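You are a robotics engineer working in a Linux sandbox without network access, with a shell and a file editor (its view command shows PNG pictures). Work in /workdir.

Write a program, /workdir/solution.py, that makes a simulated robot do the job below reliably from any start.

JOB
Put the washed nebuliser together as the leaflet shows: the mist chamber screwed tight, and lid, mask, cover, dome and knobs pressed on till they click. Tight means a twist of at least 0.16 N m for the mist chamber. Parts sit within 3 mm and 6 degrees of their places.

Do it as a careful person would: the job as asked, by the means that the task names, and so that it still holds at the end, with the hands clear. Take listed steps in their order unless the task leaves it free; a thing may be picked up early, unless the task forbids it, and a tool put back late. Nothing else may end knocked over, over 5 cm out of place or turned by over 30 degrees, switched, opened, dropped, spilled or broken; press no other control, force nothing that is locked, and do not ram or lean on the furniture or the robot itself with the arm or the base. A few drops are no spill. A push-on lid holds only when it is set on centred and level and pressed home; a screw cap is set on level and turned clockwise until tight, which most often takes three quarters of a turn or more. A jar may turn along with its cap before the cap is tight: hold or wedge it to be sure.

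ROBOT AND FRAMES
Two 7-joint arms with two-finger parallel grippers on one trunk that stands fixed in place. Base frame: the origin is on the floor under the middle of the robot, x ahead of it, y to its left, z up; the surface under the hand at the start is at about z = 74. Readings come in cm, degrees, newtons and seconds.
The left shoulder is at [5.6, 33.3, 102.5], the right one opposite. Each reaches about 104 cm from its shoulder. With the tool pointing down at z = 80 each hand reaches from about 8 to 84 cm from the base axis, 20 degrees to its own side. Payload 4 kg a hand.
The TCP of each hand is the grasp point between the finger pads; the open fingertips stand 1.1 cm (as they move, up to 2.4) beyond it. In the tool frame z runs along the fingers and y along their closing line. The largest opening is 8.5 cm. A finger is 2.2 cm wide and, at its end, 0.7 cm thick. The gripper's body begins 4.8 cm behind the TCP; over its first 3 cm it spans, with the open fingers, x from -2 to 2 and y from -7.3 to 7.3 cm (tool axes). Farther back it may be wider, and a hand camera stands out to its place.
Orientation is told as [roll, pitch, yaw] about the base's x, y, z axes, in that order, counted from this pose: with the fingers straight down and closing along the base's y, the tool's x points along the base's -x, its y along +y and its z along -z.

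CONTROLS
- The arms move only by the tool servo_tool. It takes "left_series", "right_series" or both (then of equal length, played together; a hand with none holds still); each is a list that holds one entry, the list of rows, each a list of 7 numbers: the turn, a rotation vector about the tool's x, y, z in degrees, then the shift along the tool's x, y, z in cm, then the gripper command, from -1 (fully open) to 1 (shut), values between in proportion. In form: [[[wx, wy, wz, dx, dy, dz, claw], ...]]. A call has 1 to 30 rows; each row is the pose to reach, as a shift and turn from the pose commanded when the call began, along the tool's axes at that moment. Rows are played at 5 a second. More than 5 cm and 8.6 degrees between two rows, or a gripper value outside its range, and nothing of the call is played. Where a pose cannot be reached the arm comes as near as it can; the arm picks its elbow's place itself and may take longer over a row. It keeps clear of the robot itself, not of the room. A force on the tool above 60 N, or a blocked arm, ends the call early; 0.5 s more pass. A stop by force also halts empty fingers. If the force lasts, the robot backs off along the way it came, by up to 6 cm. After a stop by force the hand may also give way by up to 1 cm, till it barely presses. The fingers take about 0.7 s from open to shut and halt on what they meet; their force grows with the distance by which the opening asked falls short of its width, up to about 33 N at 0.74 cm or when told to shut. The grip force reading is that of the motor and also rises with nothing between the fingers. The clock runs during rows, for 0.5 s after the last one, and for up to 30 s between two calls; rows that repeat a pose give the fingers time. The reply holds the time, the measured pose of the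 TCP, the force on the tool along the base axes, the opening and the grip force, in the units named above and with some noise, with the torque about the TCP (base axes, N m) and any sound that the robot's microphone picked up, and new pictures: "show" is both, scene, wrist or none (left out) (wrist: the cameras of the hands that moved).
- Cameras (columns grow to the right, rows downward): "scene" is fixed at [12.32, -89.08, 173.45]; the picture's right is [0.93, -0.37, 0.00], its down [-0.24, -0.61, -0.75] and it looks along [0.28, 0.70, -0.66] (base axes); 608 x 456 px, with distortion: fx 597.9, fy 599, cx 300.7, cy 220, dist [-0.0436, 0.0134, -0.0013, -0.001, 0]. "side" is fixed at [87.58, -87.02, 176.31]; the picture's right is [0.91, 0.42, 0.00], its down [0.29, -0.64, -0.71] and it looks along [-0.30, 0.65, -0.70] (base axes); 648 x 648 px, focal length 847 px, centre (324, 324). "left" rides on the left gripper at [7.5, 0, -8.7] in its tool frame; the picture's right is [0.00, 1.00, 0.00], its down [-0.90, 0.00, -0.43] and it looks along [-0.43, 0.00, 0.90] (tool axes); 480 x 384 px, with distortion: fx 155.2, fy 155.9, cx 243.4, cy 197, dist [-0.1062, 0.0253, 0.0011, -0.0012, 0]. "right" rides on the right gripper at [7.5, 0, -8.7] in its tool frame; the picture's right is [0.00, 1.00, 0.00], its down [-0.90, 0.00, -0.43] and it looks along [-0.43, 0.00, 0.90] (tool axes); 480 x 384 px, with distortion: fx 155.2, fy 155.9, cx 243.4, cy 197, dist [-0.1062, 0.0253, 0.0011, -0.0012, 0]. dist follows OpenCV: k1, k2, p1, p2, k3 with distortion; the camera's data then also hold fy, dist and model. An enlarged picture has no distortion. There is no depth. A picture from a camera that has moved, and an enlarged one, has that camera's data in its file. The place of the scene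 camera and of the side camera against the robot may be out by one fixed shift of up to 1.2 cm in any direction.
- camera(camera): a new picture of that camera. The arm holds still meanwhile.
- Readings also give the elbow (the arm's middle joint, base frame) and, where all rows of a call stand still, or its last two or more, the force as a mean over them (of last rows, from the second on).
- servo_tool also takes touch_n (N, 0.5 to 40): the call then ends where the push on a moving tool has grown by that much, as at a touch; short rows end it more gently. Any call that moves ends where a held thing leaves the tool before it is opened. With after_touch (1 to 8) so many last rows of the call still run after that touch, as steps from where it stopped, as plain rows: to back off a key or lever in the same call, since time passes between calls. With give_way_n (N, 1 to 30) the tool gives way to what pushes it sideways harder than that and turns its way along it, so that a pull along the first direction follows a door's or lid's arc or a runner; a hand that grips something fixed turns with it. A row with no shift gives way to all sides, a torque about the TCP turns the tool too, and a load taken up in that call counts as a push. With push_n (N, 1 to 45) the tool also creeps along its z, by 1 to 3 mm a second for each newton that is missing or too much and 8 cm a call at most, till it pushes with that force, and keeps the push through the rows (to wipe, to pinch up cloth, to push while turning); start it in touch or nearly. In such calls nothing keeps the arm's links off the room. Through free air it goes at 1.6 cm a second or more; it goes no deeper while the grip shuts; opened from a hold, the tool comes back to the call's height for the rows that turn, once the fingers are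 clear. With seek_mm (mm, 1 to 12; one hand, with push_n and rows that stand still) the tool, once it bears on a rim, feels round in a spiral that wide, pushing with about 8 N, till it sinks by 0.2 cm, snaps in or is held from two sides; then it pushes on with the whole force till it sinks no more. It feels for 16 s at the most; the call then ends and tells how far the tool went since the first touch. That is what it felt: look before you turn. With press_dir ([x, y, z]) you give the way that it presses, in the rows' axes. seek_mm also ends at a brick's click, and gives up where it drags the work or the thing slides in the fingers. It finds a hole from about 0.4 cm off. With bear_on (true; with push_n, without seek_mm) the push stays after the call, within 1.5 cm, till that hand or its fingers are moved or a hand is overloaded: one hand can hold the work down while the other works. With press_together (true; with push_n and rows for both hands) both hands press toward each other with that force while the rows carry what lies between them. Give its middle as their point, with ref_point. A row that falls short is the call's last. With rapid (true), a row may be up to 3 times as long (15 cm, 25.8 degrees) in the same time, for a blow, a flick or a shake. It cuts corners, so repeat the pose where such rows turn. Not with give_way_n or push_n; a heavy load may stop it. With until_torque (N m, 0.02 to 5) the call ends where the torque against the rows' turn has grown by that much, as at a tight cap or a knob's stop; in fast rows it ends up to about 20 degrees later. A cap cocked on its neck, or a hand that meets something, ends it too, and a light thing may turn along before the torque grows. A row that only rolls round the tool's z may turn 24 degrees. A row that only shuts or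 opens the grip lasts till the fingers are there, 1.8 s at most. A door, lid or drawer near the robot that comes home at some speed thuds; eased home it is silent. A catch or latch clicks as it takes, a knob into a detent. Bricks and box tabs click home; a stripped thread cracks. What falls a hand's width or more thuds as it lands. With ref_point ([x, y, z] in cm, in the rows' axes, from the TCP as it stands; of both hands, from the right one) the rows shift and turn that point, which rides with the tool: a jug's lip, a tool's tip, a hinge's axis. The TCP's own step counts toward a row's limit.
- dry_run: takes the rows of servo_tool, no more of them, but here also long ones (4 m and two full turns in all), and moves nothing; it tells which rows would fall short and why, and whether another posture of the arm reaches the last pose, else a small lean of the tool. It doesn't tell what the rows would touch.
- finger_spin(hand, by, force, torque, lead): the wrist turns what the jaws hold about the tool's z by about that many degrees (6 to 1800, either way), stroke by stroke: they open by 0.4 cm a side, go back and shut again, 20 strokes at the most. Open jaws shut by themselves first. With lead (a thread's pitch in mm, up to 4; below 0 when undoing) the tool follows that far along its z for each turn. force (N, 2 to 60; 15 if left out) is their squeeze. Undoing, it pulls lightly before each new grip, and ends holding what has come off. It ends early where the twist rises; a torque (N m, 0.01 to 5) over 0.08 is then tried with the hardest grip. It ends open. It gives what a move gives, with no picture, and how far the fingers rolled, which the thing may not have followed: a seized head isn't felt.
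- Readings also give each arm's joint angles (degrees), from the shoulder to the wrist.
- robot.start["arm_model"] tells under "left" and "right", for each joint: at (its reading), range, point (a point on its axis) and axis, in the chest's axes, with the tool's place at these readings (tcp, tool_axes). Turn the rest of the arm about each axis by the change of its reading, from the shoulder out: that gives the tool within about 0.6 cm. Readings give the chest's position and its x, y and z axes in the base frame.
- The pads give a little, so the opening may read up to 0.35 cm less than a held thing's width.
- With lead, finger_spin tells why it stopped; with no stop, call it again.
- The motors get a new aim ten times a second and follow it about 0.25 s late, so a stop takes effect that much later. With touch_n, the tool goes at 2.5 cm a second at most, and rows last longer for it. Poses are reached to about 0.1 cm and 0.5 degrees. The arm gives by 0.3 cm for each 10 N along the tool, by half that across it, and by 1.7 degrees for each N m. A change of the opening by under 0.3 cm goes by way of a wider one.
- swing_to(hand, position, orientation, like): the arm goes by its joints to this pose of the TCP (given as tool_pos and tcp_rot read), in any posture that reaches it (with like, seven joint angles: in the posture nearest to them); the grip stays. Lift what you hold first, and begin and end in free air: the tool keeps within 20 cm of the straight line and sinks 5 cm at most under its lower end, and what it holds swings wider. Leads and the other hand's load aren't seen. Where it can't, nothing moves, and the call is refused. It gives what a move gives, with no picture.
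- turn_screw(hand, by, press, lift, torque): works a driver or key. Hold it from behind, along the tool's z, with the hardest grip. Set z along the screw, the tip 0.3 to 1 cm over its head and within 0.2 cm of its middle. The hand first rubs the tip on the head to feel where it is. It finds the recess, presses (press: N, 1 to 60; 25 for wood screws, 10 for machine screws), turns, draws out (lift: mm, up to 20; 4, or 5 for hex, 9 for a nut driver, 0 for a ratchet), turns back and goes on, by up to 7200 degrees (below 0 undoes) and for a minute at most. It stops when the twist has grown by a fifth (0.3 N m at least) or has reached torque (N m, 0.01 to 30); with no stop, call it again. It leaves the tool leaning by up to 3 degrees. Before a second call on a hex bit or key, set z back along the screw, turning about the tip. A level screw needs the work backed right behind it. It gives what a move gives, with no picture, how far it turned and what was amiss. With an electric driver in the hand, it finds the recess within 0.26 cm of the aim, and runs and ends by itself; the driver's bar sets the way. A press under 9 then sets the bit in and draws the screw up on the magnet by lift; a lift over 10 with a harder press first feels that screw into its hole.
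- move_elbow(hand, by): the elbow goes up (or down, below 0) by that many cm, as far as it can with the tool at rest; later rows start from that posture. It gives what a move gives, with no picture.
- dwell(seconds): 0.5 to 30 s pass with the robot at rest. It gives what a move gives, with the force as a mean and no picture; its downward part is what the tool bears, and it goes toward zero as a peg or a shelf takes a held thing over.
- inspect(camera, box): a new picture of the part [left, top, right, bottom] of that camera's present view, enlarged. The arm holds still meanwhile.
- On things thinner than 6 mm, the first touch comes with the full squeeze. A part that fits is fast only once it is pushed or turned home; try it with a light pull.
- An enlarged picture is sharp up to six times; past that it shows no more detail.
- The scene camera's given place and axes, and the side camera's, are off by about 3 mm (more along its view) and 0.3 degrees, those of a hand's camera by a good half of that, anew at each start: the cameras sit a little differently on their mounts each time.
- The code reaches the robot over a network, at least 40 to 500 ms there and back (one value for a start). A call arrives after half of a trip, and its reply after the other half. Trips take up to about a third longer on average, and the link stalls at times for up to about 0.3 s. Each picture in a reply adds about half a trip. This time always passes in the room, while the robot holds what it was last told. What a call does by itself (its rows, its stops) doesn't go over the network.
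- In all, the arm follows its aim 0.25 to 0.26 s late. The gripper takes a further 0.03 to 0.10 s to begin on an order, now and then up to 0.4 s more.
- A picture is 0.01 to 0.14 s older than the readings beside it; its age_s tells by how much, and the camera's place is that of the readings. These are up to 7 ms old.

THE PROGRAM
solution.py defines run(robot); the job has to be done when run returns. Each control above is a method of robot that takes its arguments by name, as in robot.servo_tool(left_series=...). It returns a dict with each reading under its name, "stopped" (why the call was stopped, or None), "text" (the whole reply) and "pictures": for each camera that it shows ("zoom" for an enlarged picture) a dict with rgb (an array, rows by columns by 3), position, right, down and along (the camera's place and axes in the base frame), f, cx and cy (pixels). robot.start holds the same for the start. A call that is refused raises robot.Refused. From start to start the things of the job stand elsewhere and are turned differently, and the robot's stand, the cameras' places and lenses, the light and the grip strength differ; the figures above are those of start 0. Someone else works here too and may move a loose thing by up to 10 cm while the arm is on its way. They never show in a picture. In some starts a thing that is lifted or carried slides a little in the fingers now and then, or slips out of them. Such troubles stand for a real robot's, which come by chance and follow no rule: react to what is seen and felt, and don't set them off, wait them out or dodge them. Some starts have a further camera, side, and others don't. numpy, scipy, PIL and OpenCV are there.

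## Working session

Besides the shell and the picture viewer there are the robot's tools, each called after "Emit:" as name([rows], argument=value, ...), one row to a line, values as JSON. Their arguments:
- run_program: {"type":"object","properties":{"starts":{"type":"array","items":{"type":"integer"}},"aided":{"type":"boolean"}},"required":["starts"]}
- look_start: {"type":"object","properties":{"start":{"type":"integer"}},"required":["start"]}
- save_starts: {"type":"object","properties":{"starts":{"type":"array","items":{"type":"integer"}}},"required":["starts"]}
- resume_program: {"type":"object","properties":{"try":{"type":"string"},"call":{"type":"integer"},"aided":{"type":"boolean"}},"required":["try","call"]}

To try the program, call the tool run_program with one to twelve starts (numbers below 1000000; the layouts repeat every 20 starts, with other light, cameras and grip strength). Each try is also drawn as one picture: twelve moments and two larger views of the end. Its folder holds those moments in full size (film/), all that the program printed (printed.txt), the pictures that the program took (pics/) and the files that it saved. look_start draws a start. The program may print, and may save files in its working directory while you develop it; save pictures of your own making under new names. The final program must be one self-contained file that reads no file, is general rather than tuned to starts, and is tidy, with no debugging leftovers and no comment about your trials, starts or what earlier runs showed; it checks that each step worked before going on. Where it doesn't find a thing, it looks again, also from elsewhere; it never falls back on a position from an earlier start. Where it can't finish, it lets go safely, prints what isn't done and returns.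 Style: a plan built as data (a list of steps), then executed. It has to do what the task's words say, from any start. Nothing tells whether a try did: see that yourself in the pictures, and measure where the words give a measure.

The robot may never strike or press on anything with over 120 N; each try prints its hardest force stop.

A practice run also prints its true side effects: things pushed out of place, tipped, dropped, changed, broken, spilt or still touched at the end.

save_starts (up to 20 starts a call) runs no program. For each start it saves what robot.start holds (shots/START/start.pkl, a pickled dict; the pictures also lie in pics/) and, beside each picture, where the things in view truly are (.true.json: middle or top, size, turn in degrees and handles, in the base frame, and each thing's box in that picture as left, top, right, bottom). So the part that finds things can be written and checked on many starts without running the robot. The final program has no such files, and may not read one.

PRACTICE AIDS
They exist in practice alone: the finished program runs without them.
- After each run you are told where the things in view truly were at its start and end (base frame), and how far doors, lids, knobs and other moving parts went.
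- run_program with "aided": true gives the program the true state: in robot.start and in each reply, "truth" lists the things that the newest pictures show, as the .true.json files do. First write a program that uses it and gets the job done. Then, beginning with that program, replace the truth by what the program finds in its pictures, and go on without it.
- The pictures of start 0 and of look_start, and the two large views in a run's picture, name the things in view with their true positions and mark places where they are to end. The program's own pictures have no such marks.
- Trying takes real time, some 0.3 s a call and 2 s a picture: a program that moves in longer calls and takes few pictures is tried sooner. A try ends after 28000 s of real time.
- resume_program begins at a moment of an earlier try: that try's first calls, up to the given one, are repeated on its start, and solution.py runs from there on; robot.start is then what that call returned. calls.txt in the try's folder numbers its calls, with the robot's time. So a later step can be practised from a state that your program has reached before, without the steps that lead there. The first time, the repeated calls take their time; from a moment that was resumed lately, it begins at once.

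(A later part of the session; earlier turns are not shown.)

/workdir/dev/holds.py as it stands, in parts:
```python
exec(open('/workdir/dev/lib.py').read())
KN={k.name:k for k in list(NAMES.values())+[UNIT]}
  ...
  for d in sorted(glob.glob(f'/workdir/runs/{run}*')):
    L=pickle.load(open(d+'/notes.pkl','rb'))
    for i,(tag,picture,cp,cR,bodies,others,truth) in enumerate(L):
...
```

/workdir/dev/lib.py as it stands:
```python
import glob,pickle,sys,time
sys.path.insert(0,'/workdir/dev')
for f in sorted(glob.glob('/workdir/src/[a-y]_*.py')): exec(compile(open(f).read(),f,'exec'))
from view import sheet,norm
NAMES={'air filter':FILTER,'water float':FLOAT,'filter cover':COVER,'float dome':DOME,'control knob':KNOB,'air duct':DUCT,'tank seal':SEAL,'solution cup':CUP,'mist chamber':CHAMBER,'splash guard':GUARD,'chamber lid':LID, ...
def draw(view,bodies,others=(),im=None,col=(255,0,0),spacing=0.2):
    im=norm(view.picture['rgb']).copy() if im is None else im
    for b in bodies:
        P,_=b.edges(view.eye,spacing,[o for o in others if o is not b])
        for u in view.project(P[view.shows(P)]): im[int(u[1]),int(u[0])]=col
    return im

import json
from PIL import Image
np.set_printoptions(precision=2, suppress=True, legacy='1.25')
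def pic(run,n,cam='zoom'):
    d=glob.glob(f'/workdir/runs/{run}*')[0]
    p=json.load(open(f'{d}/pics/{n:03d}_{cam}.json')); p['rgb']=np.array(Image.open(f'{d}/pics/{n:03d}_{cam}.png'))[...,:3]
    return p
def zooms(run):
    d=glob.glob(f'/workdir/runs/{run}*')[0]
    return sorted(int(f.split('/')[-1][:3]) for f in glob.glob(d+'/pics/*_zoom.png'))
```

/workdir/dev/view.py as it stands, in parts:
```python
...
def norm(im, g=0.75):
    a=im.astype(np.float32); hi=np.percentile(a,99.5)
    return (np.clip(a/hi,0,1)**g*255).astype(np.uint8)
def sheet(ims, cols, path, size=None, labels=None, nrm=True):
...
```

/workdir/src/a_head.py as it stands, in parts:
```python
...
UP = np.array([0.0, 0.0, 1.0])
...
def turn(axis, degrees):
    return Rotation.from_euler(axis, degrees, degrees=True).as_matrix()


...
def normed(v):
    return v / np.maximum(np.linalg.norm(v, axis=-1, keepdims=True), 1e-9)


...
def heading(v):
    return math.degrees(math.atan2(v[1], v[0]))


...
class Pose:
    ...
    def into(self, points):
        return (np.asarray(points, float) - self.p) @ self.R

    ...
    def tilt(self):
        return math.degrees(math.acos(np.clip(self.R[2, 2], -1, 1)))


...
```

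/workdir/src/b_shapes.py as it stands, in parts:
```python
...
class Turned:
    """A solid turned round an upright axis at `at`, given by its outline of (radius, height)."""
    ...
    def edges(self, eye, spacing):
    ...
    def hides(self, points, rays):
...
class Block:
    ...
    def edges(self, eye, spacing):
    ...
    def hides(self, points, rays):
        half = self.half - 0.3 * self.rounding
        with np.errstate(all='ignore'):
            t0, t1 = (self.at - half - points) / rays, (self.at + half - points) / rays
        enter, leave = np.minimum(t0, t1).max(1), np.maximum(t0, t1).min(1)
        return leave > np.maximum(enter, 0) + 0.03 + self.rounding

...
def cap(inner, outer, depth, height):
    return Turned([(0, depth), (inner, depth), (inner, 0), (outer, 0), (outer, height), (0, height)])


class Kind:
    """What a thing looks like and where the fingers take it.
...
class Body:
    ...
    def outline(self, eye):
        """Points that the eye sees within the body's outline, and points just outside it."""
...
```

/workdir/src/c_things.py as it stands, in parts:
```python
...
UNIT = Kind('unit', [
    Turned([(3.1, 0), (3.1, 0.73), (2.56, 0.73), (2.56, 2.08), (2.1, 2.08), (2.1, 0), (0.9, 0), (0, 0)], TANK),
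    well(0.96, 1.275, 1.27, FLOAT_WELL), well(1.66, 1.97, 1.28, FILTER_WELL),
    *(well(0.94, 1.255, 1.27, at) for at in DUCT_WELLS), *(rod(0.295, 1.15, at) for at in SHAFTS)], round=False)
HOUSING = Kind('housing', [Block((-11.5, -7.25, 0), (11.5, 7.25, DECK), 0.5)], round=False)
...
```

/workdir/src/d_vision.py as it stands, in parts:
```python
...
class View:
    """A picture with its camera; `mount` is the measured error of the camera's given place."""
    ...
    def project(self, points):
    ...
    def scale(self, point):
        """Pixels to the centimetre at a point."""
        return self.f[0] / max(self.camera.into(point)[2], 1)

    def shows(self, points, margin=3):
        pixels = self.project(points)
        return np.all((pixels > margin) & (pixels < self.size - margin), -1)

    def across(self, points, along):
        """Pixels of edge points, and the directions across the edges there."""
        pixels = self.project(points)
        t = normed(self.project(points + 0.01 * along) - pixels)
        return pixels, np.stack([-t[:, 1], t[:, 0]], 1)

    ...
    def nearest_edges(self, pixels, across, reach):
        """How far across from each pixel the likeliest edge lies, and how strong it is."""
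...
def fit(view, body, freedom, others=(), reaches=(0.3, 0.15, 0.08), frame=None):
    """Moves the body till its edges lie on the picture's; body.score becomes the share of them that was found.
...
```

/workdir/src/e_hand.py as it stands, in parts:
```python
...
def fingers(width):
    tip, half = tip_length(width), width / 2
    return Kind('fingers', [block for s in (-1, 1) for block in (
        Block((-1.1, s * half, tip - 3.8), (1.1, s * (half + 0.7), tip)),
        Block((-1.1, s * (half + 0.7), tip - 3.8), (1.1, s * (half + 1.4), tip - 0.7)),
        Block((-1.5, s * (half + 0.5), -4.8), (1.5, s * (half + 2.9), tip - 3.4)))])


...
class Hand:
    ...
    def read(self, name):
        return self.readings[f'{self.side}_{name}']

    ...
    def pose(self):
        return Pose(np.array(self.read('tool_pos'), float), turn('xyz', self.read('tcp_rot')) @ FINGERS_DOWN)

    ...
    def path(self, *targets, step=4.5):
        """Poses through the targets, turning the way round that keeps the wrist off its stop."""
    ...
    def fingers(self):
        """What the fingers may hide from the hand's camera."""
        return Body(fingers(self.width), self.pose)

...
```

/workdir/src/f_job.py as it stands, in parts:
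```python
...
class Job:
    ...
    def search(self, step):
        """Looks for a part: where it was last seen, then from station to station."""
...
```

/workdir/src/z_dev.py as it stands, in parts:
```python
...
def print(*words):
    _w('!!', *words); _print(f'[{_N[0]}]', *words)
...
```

View /workdir/v/a.png

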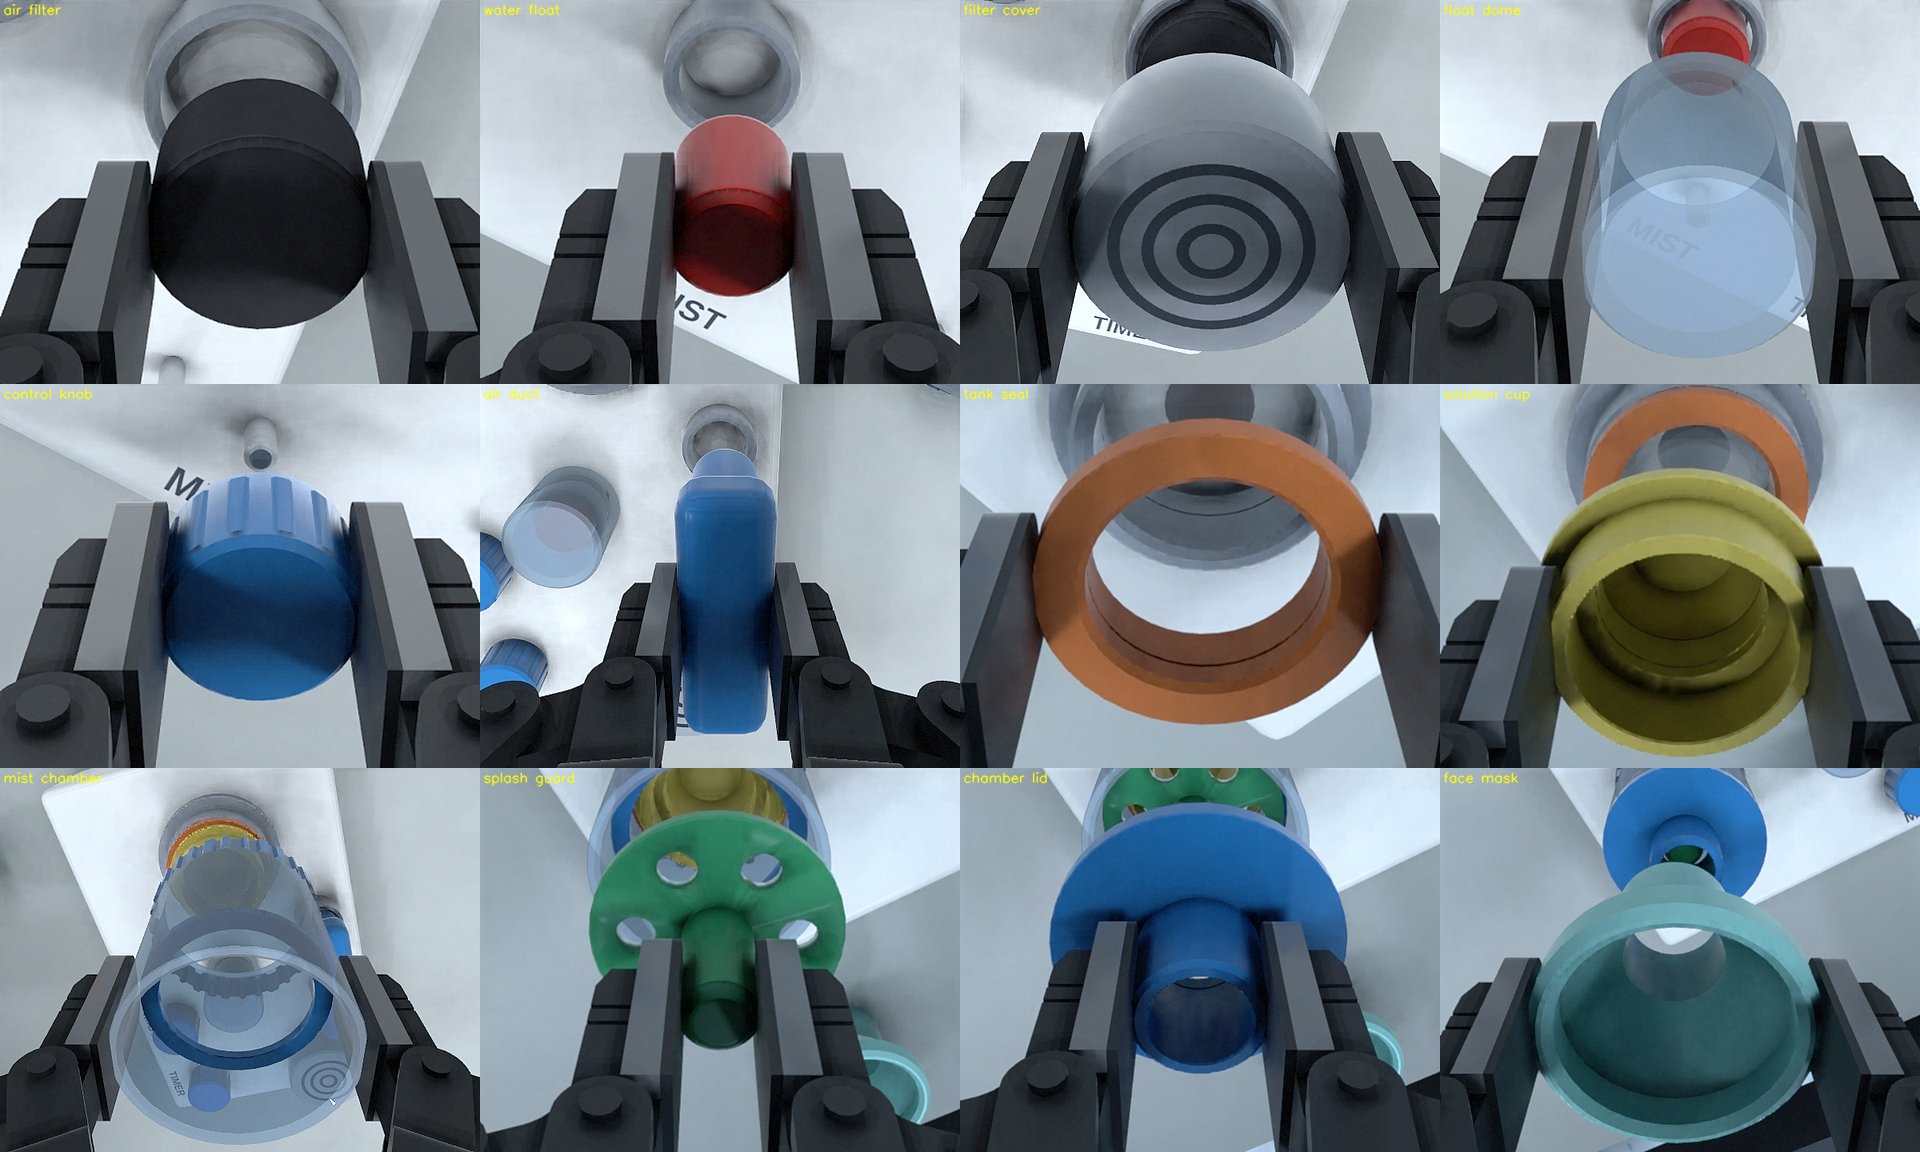

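```bash
cd /workdir && cat > dev/prof.py <<'E'
exec(open('/workdir/dev/lib.py').read())
import re
KN={k.name:k for k in list(NAMES.values())+[UNIT,HOUSING]}
def mk(o):
    return Body(fingers(round(o[3],1)) if o[0]=='fingers' else KN[o[0]],Pose(o[1],o[2]))
def load(runs,tags=('pick','hold')):
    out={}
    for run in runs:
      for d in sorted(glob.glob(f'/workdir/runs/{run}*')):
        L=pickle.load(open(d+'/notes.pkl','rb')); log=open(d+'/log.txt').read()
        for i,(tag,picture,cp,cR,bodies,others,truth) in enumerate(L):
            if tag not in tags or not bodies: continue
            b=mk(bodies[0]); oth=[mk(o) for o in others]
            if tag=='pick' and (bodies[0][3]<0.3 or b.pose.tilt()>1): continue
            if tag=='hold':
                line=re.search(rf'#\[{i+1}\] hold.*',log).group(0)
                offs=[np.array(a.split(),float) for a in re.findall(r'array\(\[(.*?)\]\)',line.replace(',',' '))]
                off=offs[1] if 'SLID' in line else offs[0]
                b.pose=Pose(b.pose.p-oth[0].pose.R@off,turn('z',heading(b.pose.R[:,0])))
            v=View(picture); v.camera=Pose(cp,cR); v.eye=cp
            out.setdefault(b.kind.name,[]).append((tag,v,b,oth))
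    return out
def refine(data,make,x0,show=None,reaches=(0.15,0.1,0.07,0.05,0.05)):
    x=np.array(x0,float); poses=[b.pose for _,_,b,_ in data]
    for reach in reaches:
        kind=Kind('k',make(x)); A=[];B=[];W=[]
        for k,(tag,v,b,oth) in enumerate(data):
            body=fit(v,Body(kind,poses[k]),[.2,.2,0,0,0,0],oth,reaches=(reach,)); poses[k]=body.pose
            eye=body.pose.into(v.eye); rows=[]
            def pts(xx):
                E=[e for pc in make(xx) for e in edges_fixed(pc,eye)]
                return np.vstack([e[0] for e in E]),np.vstack([e[1] for e in E])
            P,T=pts(x); Pw=body.pose.out(P)
            seen=~np.any([o.hides(Pw,v.eye) for o in (body,*oth)],0)&v.shows(Pw,5)&np.isfinite(P).all(1)
            px,n=v.across(Pw[seen],T[seen]@body.pose.R.T); sc=v.scale(body.middle)
            off,st=v.nearest_edges(px,n,max(reach*sc,2)); w=np.clip((st-.025)/.1,0,1)/(1+(off/sc/(reach/2.5))**2)
            J=[((v.project(body.pose.out(pts(x+.005*e)[0][seen]))-px)*n).sum(1)/sc/.005 for e in np.eye(len(x))]
            Jp=[((v.project(Pw[seen]+.005*e)-px)*n).sum(1)/sc/.005 for e in np.eye(3)[:2]]
            M=np.zeros((len(px),len(x)+2*len(data))); M[:,:len(x)]=np.nan_to_num(np.array(J).T); M[:,len(x)+2*k:len(x)+2*k+2]=np.array(Jp).T
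            A.append(M);B.append(off/sc);W.append(w)
        A,B,W=np.vstack(A),np.concatenate(B),np.concatenate(W)
        pri=np.r_[np.ones(len(x))*3,np.ones(2*len(data))*.5]
        dx=np.linalg.solve(A.T*W@A+np.diag(pri),A.T@(W*B)-pri*np.r_[x-x0,np.zeros(2*len(data))]); x+=dx[:len(x)]
    kind=Kind('k',make(x)); ims=[];res=[]
    for k,(tag,v,b,oth) in enumerate(data):
        body=fit(v,Body(kind,poses[k]),[.2,.2,0,0,0,0],oth,reaches=(.08,))
        fr=fit(v,Body(kind,body.pose),[.5,.5,.5,0,0,0],oth)
        res.append((tag[0],round(body.score,2),round(fr.pose.p[2]-body.pose.p[2],2)))
        ims.append(draw(v,[body],oth,spacing=.12))
    return x,res,ims
def edges_fixed(pc,eye):
    if isinstance(pc,Block): return list(pc.edges(eye,0.0937))
    e=eye-pc.at; out=[]; a=np.linspace(0,2*np.pi,90,endpoint=False); seen=[]
    for r,z in pc.outline[:-1] if pc.outline[0]==pc.outline[-1] else pc.outline:
        if r>0: out.append((np.stack([r*np.cos(a),r*np.sin(a),z+0*a],1)+pc.at,np.stack([-np.sin(a),np.cos(a),0*a],1)))
    for (r0,z0),(r1,z1) in pc.sides:
        for side in (-1,1):
            s=(np.arange(14)[:,None]+.5)/14
            if z1-z0>0.42:
                cos=(r0+(r1-r0)/(z1-z0)*(e[2]-z0))/max(math.hypot(*e[:2]),1e-6)
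                if abs(cos)<.95:
                    o=turn('z',heading(e)+side*math.degrees(math.acos(cos)))[:,0]; p0,p1=pc.at+r0*o+z0*UP,pc.at+r1*o+z1*UP
                    out.append((p0+s*(p1-p0),np.tile(normed(p1-p0),(14,1)))); continue
            out.append((np.full((14,3),np.nan),np.ones((14,3))))
    return out
M={
'air filter':(lambda x:[Turned([(0,0),(x[0]-x[2],0),(x[0],x[2]),(x[0],x[1]-x[3]),(x[0]-x[3],x[1]),(0,x[1])])],[1.6,2.0,.1,.1]),
'water float':(lambda x:[Turned([(0,0),(x[0]-x[2],0),(x[0],x[2]),(x[0],x[1]-x[3]),(x[0]-x[3],x[1]),(0,x[1])])],[.9,2.4,.1,.1]),
'filter cover':(lambda x:[cap(2.02,x[0],2.2,x[1])],[2.3,2.5]),
'float dome':(lambda x:[cap(1.32,x[0],3.1,x[1])],[1.6,3.4]),
'control knob':(lambda x:[Turned([(0,1.3),(.33,1.3),(.33,0),(x[2],0),(x[0],x[1]),(0,x[1])])],[1.3,1.8,1.33]),
'tank seal':(lambda x:[Turned([(x[0],0),(x[1],0),(x[1],x[3]),(x[2],x[3]),(x[2],x[4]),(x[5],x[4]),(x[0],x[6]),(x[0],0)])],[1.68,2.03,2.5,.8,1.3,1.85,1.15]),
'solution cup':(lambda x:[Turned([(0,0),(x[0],0),(x[0],.3),(x[1],1.4),(x[1],x[2]),(x[3],x[2]),(x[3],x[4]),(x[5],x[4]),(x[5],x[6]),(x[7],x[6]),(x[7],x[8]),(x[9],.3),(0,.3)])],[1.27,1.63,2.2,2.35,2.5,2.0,3.7,1.7,2.5,1.0]),
'mist chamber':(lambda x:[Turned([(x[0],0),(x[1],0),(x[2],1.1),(x[2],x[3]),(x[7],x[3]),(x[0],x[8]),(x[0],x[4]),(x[5],x[4]),(x[5],x[6]),(x[0],x[6]),(x[0],0)])],[2.62,2.95,2.9,7.5,5.05,2.15,4.8,2.72,7.4]),
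'splash guard':(lambda x:[Turned([(0,0),(x[0],0),(x[0],x[1]),(x[2],x[1]),(x[2],x[3]-x[4]),(x[2]-x[4],x[3]),(0,x[3])])],[2.5,.3,.7,3.2,.1]),
'chamber lid':(lambda x:[Turned([(x[0],.8),(2.3,.8),(2.3,0),(2.58,0),(2.58,x[1]),(x[2],x[1]),(x[2],x[3]),(x[4],x[3]),(x[4],x[5]-x[6]),(x[4]-x[6],x[5]),(x[0],x[5]),(x[0],.8)])],[.9,.8,2.9,1.4,1.2,3.4,.1]),
'face mask':(lambda x:[Turned([(x[0],0),(x[1],0),(x[1],x[2]),(x[3],x[4]),(x[5],x[4]),(x[5],x[6]),(x[7],x[6]),(x[7],x[8]),(x[0],x[9]),(x[0],0)])],[1.22,1.52,2.5,2.8,4.55,2.9,5.4,2.6,4.55,2.5]),
}
if __name__=='__main__':
    D=load(sys.argv[1].split(',')); ims=[]
    for name,(make,x0) in M.items():
        if len(sys.argv)>2 and not any(a in name for a in sys.argv[2:]): continue
        with np.errstate(all='ignore'): x,res,im=refine(D[name][:16],make,x0)
        print(name,np.round(x,3).tolist(),res); ims+=im[:2]
    sheet(ims,min(len(ims),6 if len(ims)>8 else 4),'/workdir/v/a.png',size=(320,256) if len(ims)>8 else (480,384),nrm=False)
E
python dev/prof.py 013_start0,013_start1,013_start9 2>&1 | tail -20
```

```text
air filter [1.596, 1.978, 0.118, 0.047] [('p', 0.95, -0.01), ('h', 0.87, -0.03), ('p', 0.95, 0.02), ('h', 0.95, -0.02), ('h', 0.95, 0.09)]
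water float [0.886, 2.312, 0.171, 0.012] [('p', 0.99, -0.01), ('h', 0.95, -0.07), ('p', 0.95, 0.0), ('h', 0.95, 0.04), ('p', 0.98, 0.09), ('h', 0.96, 0.06)]
filter cover [2.296, 2.426] [('p', 0.89, -0.05), ('p', 0.84, -0.04), ('h', 0.83, -0.04), ('p', 0.86, 0.03), ('h', 0.81, 0.01), ('p', 0.89, -0.0), ('h', 0.88, 0.02)]
float dome [1.604, 3.301] [('p', 0.89, -0.02), ('h', 0.96, -0.05), ('p', 0.91, 0.0), ('h', 0.96, 0.01), ('p', 0.95, 0.05), ('h', 0.98, 0.0)]
control knob [1.345, 1.721, 1.312] [('p', 0.98, 0.03), ('h', 0.89, -0.03), ('p', 0.97, -0.06), ('p', 0.96, 0.03), ('h', 0.71, -0.03), ('p', 0.97, -0.02), ('h', 0.92, -0.03), ('p', 0.98, -0.04), ('h', 0.91, -0.06), ('p', 0.99, -0.01), ('h', 0.88, 0.05), ('p', 0.97, 0.03), ('h', 0.9, 0.03)]
tank seal [1.751, 2.03, 2.509, 0.791, 1.26, 1.872, 1.149] [('p', 0.96, 0.04), ('h', 0.91, 0.1), ('p', 0.96, -0.01), ('h', 0.45, -0.01), ('p', 0.98, -0.06), ('h', 0.56, -0.03)]
solution cup [1.27, 1.606, 2.157, 2.331, 2.509, 2.004, 3.676, 1.702, 2.53, 1.029] [('p', 0.93, 0.04), ('p', 0.91, -0.02), ('h', 0.94, 0.02), ('p', 0.93, -0.06), ('h', 0.7, -0.07)]
mist chamber [2.619, 2.958, 2.916, 7.454, 4.983, 2.131, 4.954, 2.738, 7.347] [('p', 0.81, -0.04), ('h', 0.8, 0.0), ('p', 0.92, 0.01), ('h', 0.85, 0.0)]
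splash guard [2.516, 0.311, 0.69, 3.124, 0.069] [('p', 0.94, 0.06), ('h', 0.92, -0.07), ('p', 0.94, -0.02), ('h', 0.92, -0.09)]
chamber lid [0.9, 0.787, 2.867, 1.305, 1.19, 3.49, 0.099] [('p', 0.9, -0.03), ('h', 0.96, 0.03), ('p', 0.98, -0.03), ('h', 0.96, -0.01)]
face mask [1.218, 1.517, 2.5, 2.8, 4.505, 2.893, 5.438, 2.59, 4.561, 2.425] [('p', 0.64, 0.02), ('h', 0.46, 0.05), ('p', 0.69, -0.02), ('h', 0.67, 0.0)]
```

View /workdir/v/a.png

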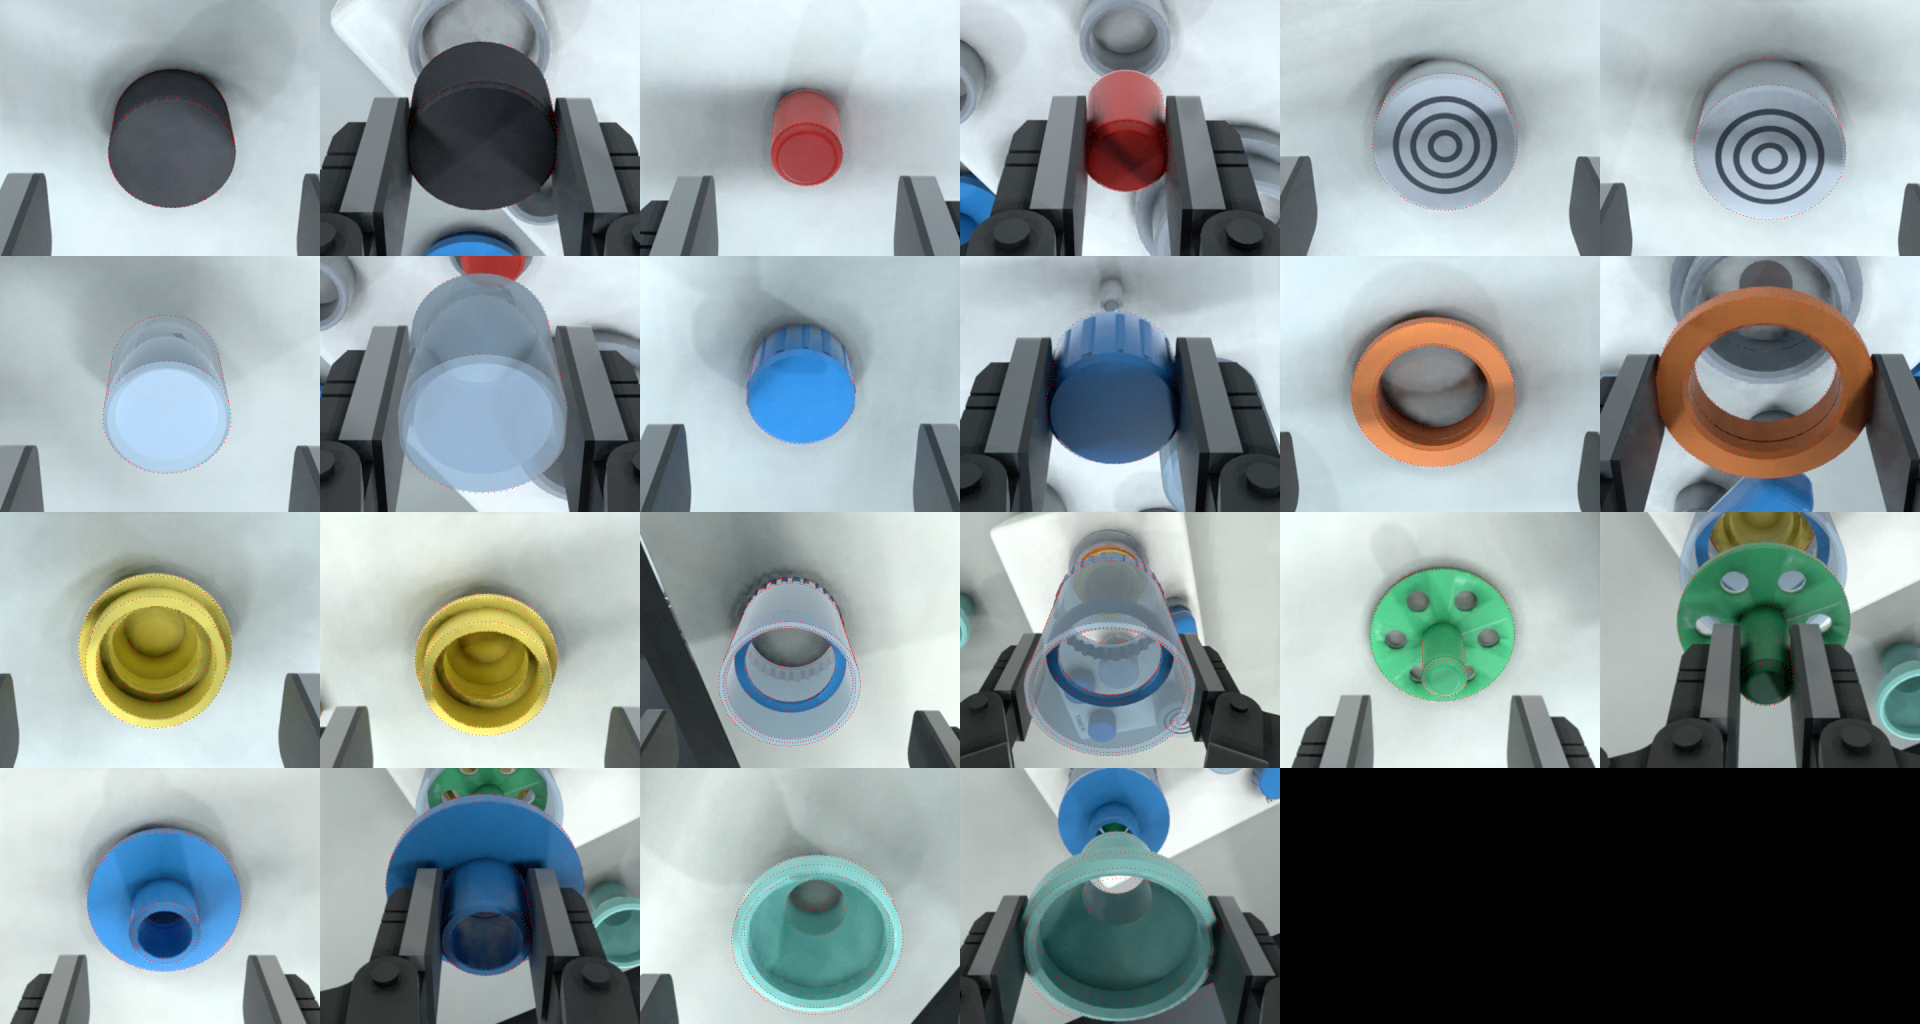

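```bash
cd /workdir && python - <<'E'
import sys; sys.path.insert(0,'dev')
from prof import *
L=pickle.load(open('runs/013_start9/notes.pkl','rb'))
print({t['name']:t['size'] for t in L[0][-1]+L[20][-1]+L[42][-1]+L[50][-1]})
D=load(['013_start1','013_start9'],('pick','hold','check'))
ims=[]
for tag,v,b,oth in D['face mask'][3:]:
    ims.append(cv2.resize(norm(v.picture['rgb'],1.0),None,fx=4/3,fy=4/3,interpolation=cv2.INTER_CUBIC))
for tag,v,b,oth in D['face mask'][:3]:
    im=cv2.resize(norm(v.picture['rgb'],1.0),None,fx=4/3,fy=4/3,interpolation=cv2.INTER_CUBIC)
    b=fit(v,b,[.2,.2,0,0,0,0],oth); P,_=b.edges(v.eye,.15,[o for o in oth if o.kind is not b.kind])
    for u in v.project(P[v.shows(P)])*4/3: im[int(u[1]),int(u[0])]=(255,0,0)
    ims.append(im)
sheet(ims,3,'v/a.png',nrm=False)
E
```

```text
Traceback (most recent call last):
  File "<stdin>", line 4, in <module>
KeyError: 'size'
```

View /workdir/v/a.png

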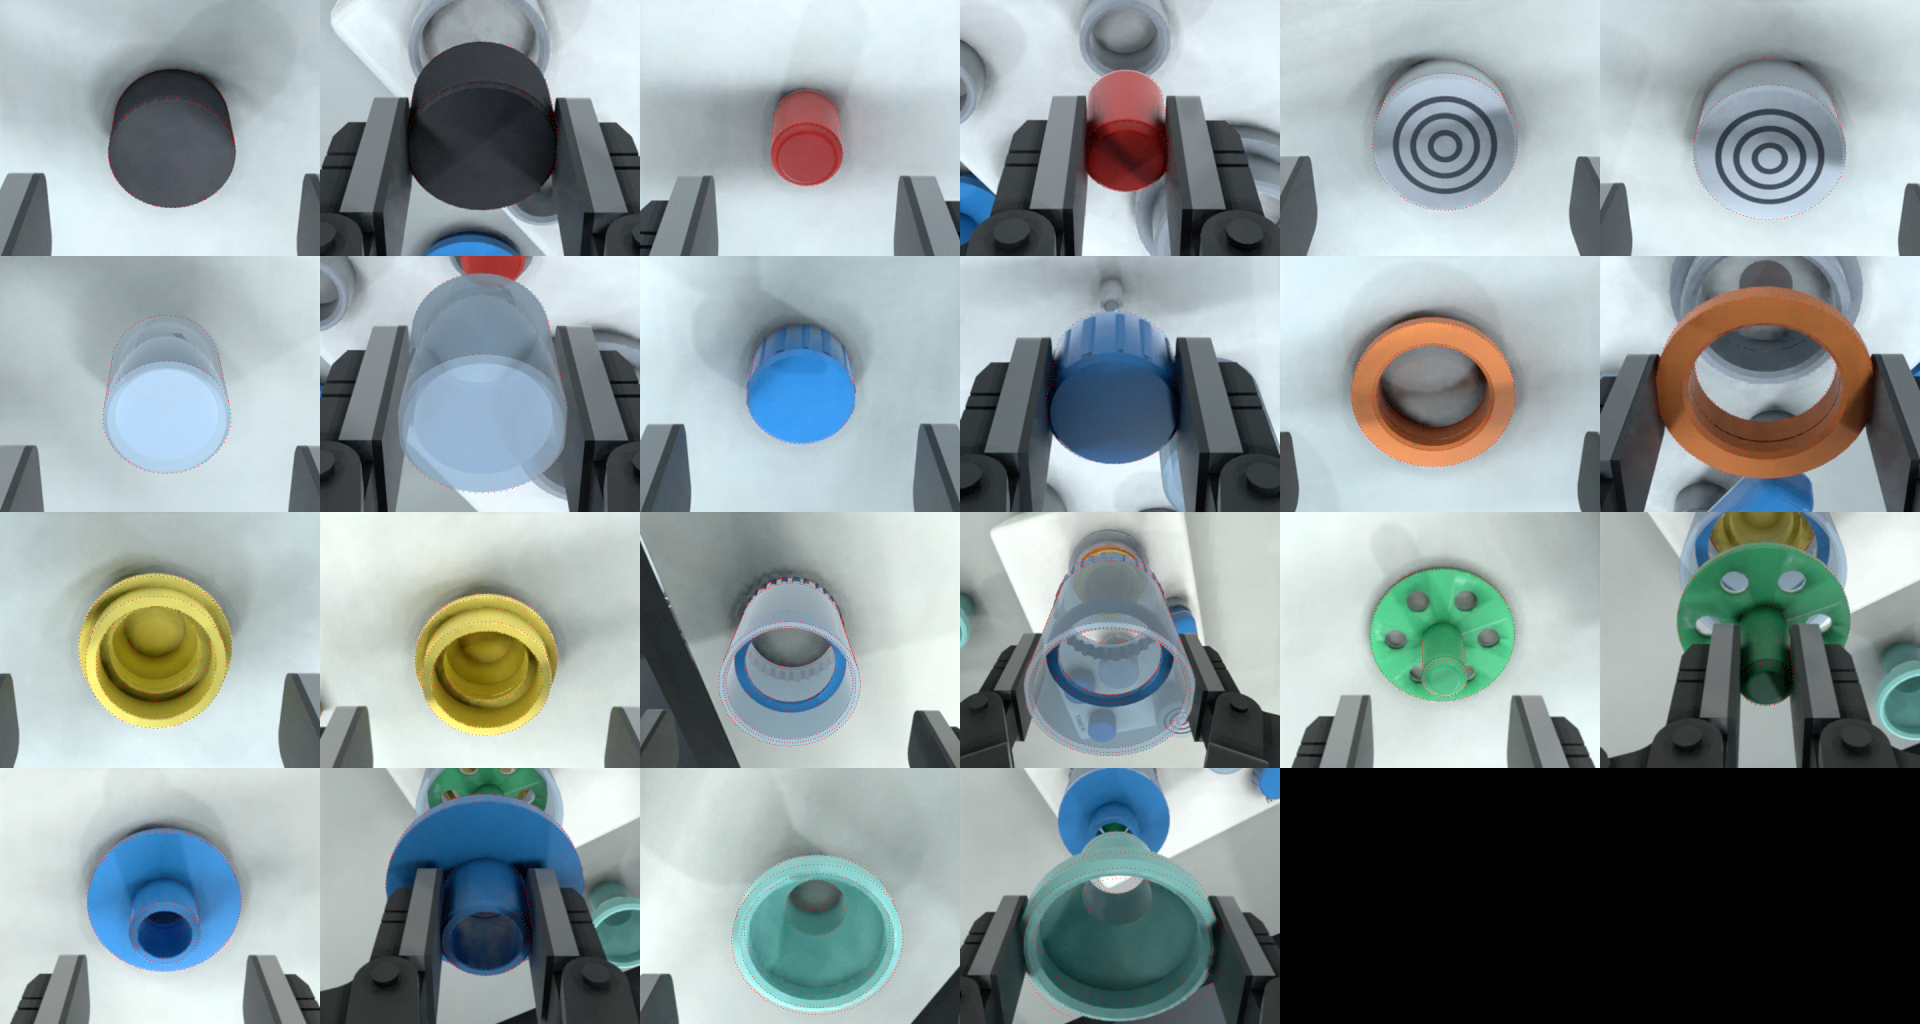

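```bash
cd /workdir && python - <<'E'
import sys; sys.path.insert(0,'dev')
from prof import *
L=pickle.load(open('runs/013_start9/notes.pkl','rb'))
print({t['name']:t.get('size') or (t.get('diameter'),t.get('height'),t.get('foot_top_z')) for l in L if l[0]=='pick' for t in l[-1]})
D=load(['013_start1','013_start9'],('pick','hold','check'))
ims=[]
for tag,v,b,oth in D['face mask'][3:]:
    ims.append(cv2.resize(norm(v.picture['rgb'],1.0),None,fx=4/3,fy=4/3,interpolation=cv2.INTER_CUBIC))
for tag,v,b,oth in D['face mask'][:3]:
    im=cv2.resize(norm(v.picture['rgb'],1.0),None,fx=4/3,fy=4/3,interpolation=cv2.INTER_CUBIC)
    b=fit(v,b,[.2,.2,0,0,0,0],oth); P,_=b.edges(v.eye,.15,[o for o in oth if o.kind is not b.kind])
    for u in v.project(P[v.shows(P)])*4/3: cv2.circle(im,(int(u[0]),int(u[1])),1,(255,0,0),-1)
    ims.append(im)
sheet(ims,3,'v/b.png',nrm=False)
E
```

```text
{'nebuliser unit': [23.0, 14.5, 9.2], 'tank seal': [5.0, 5.0, 1.3], 'solution cup': [4.7, 4.7, 3.7], 'splash guard': [5.0, 5.0, 3.2], 'air duct': [6.8, 2.2, 4.0], 'air filter': [3.2, 3.2, 2.0], 'water float': [1.8, 1.8, 2.4], 'mist chamber': [5.8, 5.8, 7.5], 'chamber lid': [5.8, 5.8, 3.4], 'round face mask': [5.8, 5.8, 5.4], 'filter cover': [4.6, 4.6, 2.5], 'float dome': [3.2, 3.2, 3.4], 'control knob': [2.7, 2.7, 1.8], 'thumb nut': [2.5, 2.5, 1.6], 'nebuliser leaflet': [42.0, 19.3, 26.5], 'black plug': [1.4, 1.4, 4.8], 'battery pack': [11.0, 13.0, 13.7], 'black lead': (None, None, None), 'clamp bar': [1.6, 16.6, 1.2]}
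```

View /workdir/v/b.png

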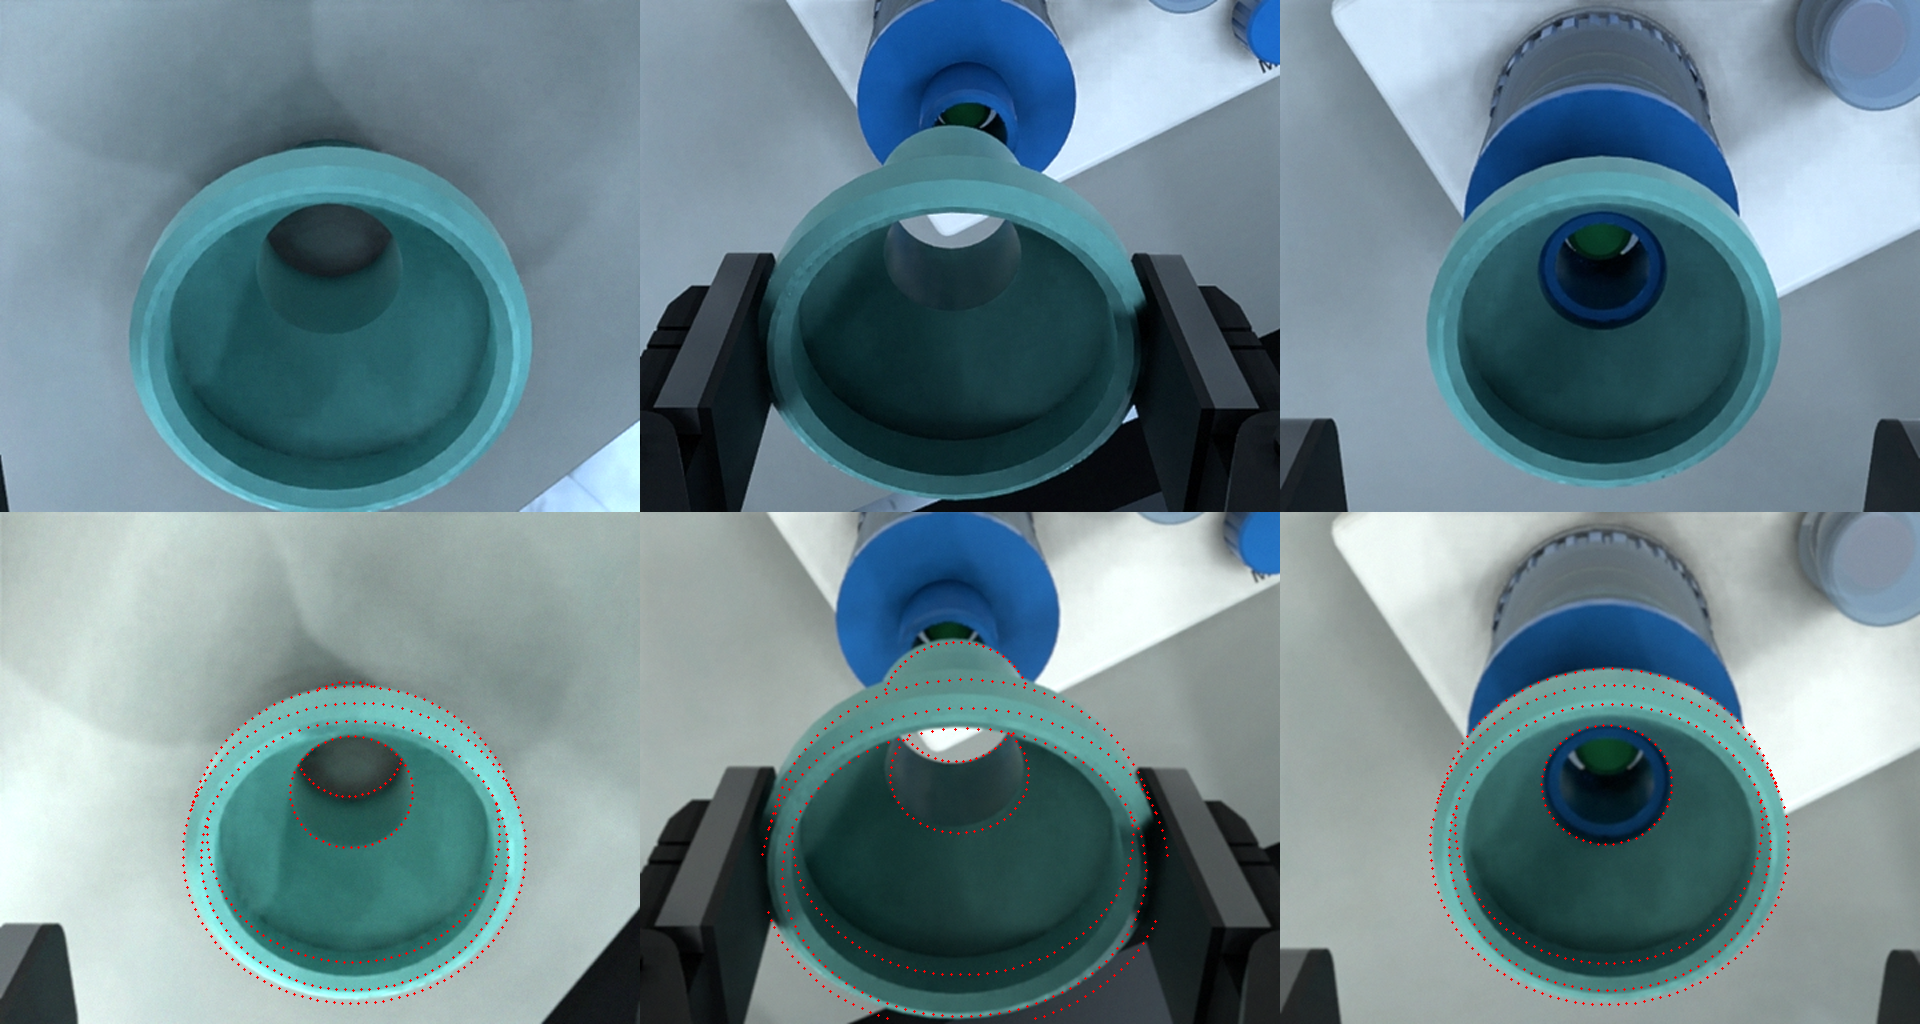

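```bash
cd /workdir && python - <<'E'
s=open('dev/prof.py').read()
s=s.replace("[1.6,2.0,.1,.1]","[1.6,2.0,.15,.15]").replace("[.9,2.4,.1,.1]","[.9,2.37,.15,.15]")
a=s.index("'face mask':(lambda"); b=s.index("}\nif __name")
s=s[:a]+"'face mask':(lambda x:[Turned([(x[0],0),(x[1],0),(x[1],x[2]),(x[5],x[4]),(x[5],x[3]),(x[10],x[6]),(x[7],x[6]),(x[7],x[8]),(x[0],x[9]),(x[0],0)])],[1.25,1.52,2.4,5.2,4.5,2.9,5.4,2.45,4.5,2.4,2.7]),\n"+s[b:]
s=s.replace("body=fit(v,Body(kind,poses[k]),[.2,.2,0,0,0,0],oth,reaches=(reach,)); poses[k]=body.pose","body=fit(v,Body(kind,poses[k]),[.2,.2,0,0,0,0],oth,reaches=(.25,.15,reach) if reach>.12 else (reach,)); poses[k]=body.pose")
s=s.replace("reaches=(0.15,0.1,0.07,0.05,0.05)","reaches=(0.121,0.07,0.05,0.05,0.04)")
open('dev/prof.py','w').write(s)
E
python dev/prof.py 013_start0,013_start1,013_start9 mask 'air filter' 'water' seal lid cup 2>&1 | tail -20
```

```text
air filter [1.595, 2.023, 0.132, 0.089] [('p', 0.78, 0.01), ('h', 0.96, -0.02), ('p', 0.9, 0.02), ('h', 0.96, 0.01), ('h', 0.91, 0.11)]
water float [0.896, 2.358, 0.166, 0.144] [('p', 0.98, -0.06), ('h', 0.93, -0.01), ('p', 0.91, -0.05), ('h', 0.92, 0.1), ('p', 0.92, 0.01), ('h', 0.93, 0.15)]
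tank seal [1.754, 2.03, 2.507, 0.792, 1.265, 1.876, 1.154] [('p', 0.96, 0.03), ('h', 0.95, 0.09), ('p', 0.97, -0.02), ('h', 0.95, -0.02), ('p', 0.98, -0.07), ('h', 0.95, -0.04)]
solution cup [1.27, 1.598, 2.154, 2.331, 2.508, 2.001, 3.667, 1.701, 2.524, 1.029] [('p', 0.91, 0.06), ('p', 0.89, -0.0), ('h', 0.92, 0.04), ('p', 0.92, -0.03), ('h', 0.94, -0.05)]
chamber lid [0.9, 0.79, 2.868, 1.312, 1.19, 3.492, 0.1] [('p', 0.91, -0.04), ('h', 0.96, 0.03), ('p', 0.98, -0.03), ('h', 0.95, -0.01)]
face mask [1.226, 1.511, 2.4, 5.231, 4.485, 2.901, 5.356, 2.418, 4.449, 2.399, 2.698] [('p', 0.73, -0.07), ('h', 0.73, -0.0), ('p', 0.76, -0.13), ('h', 0.73, -0.06)]
```

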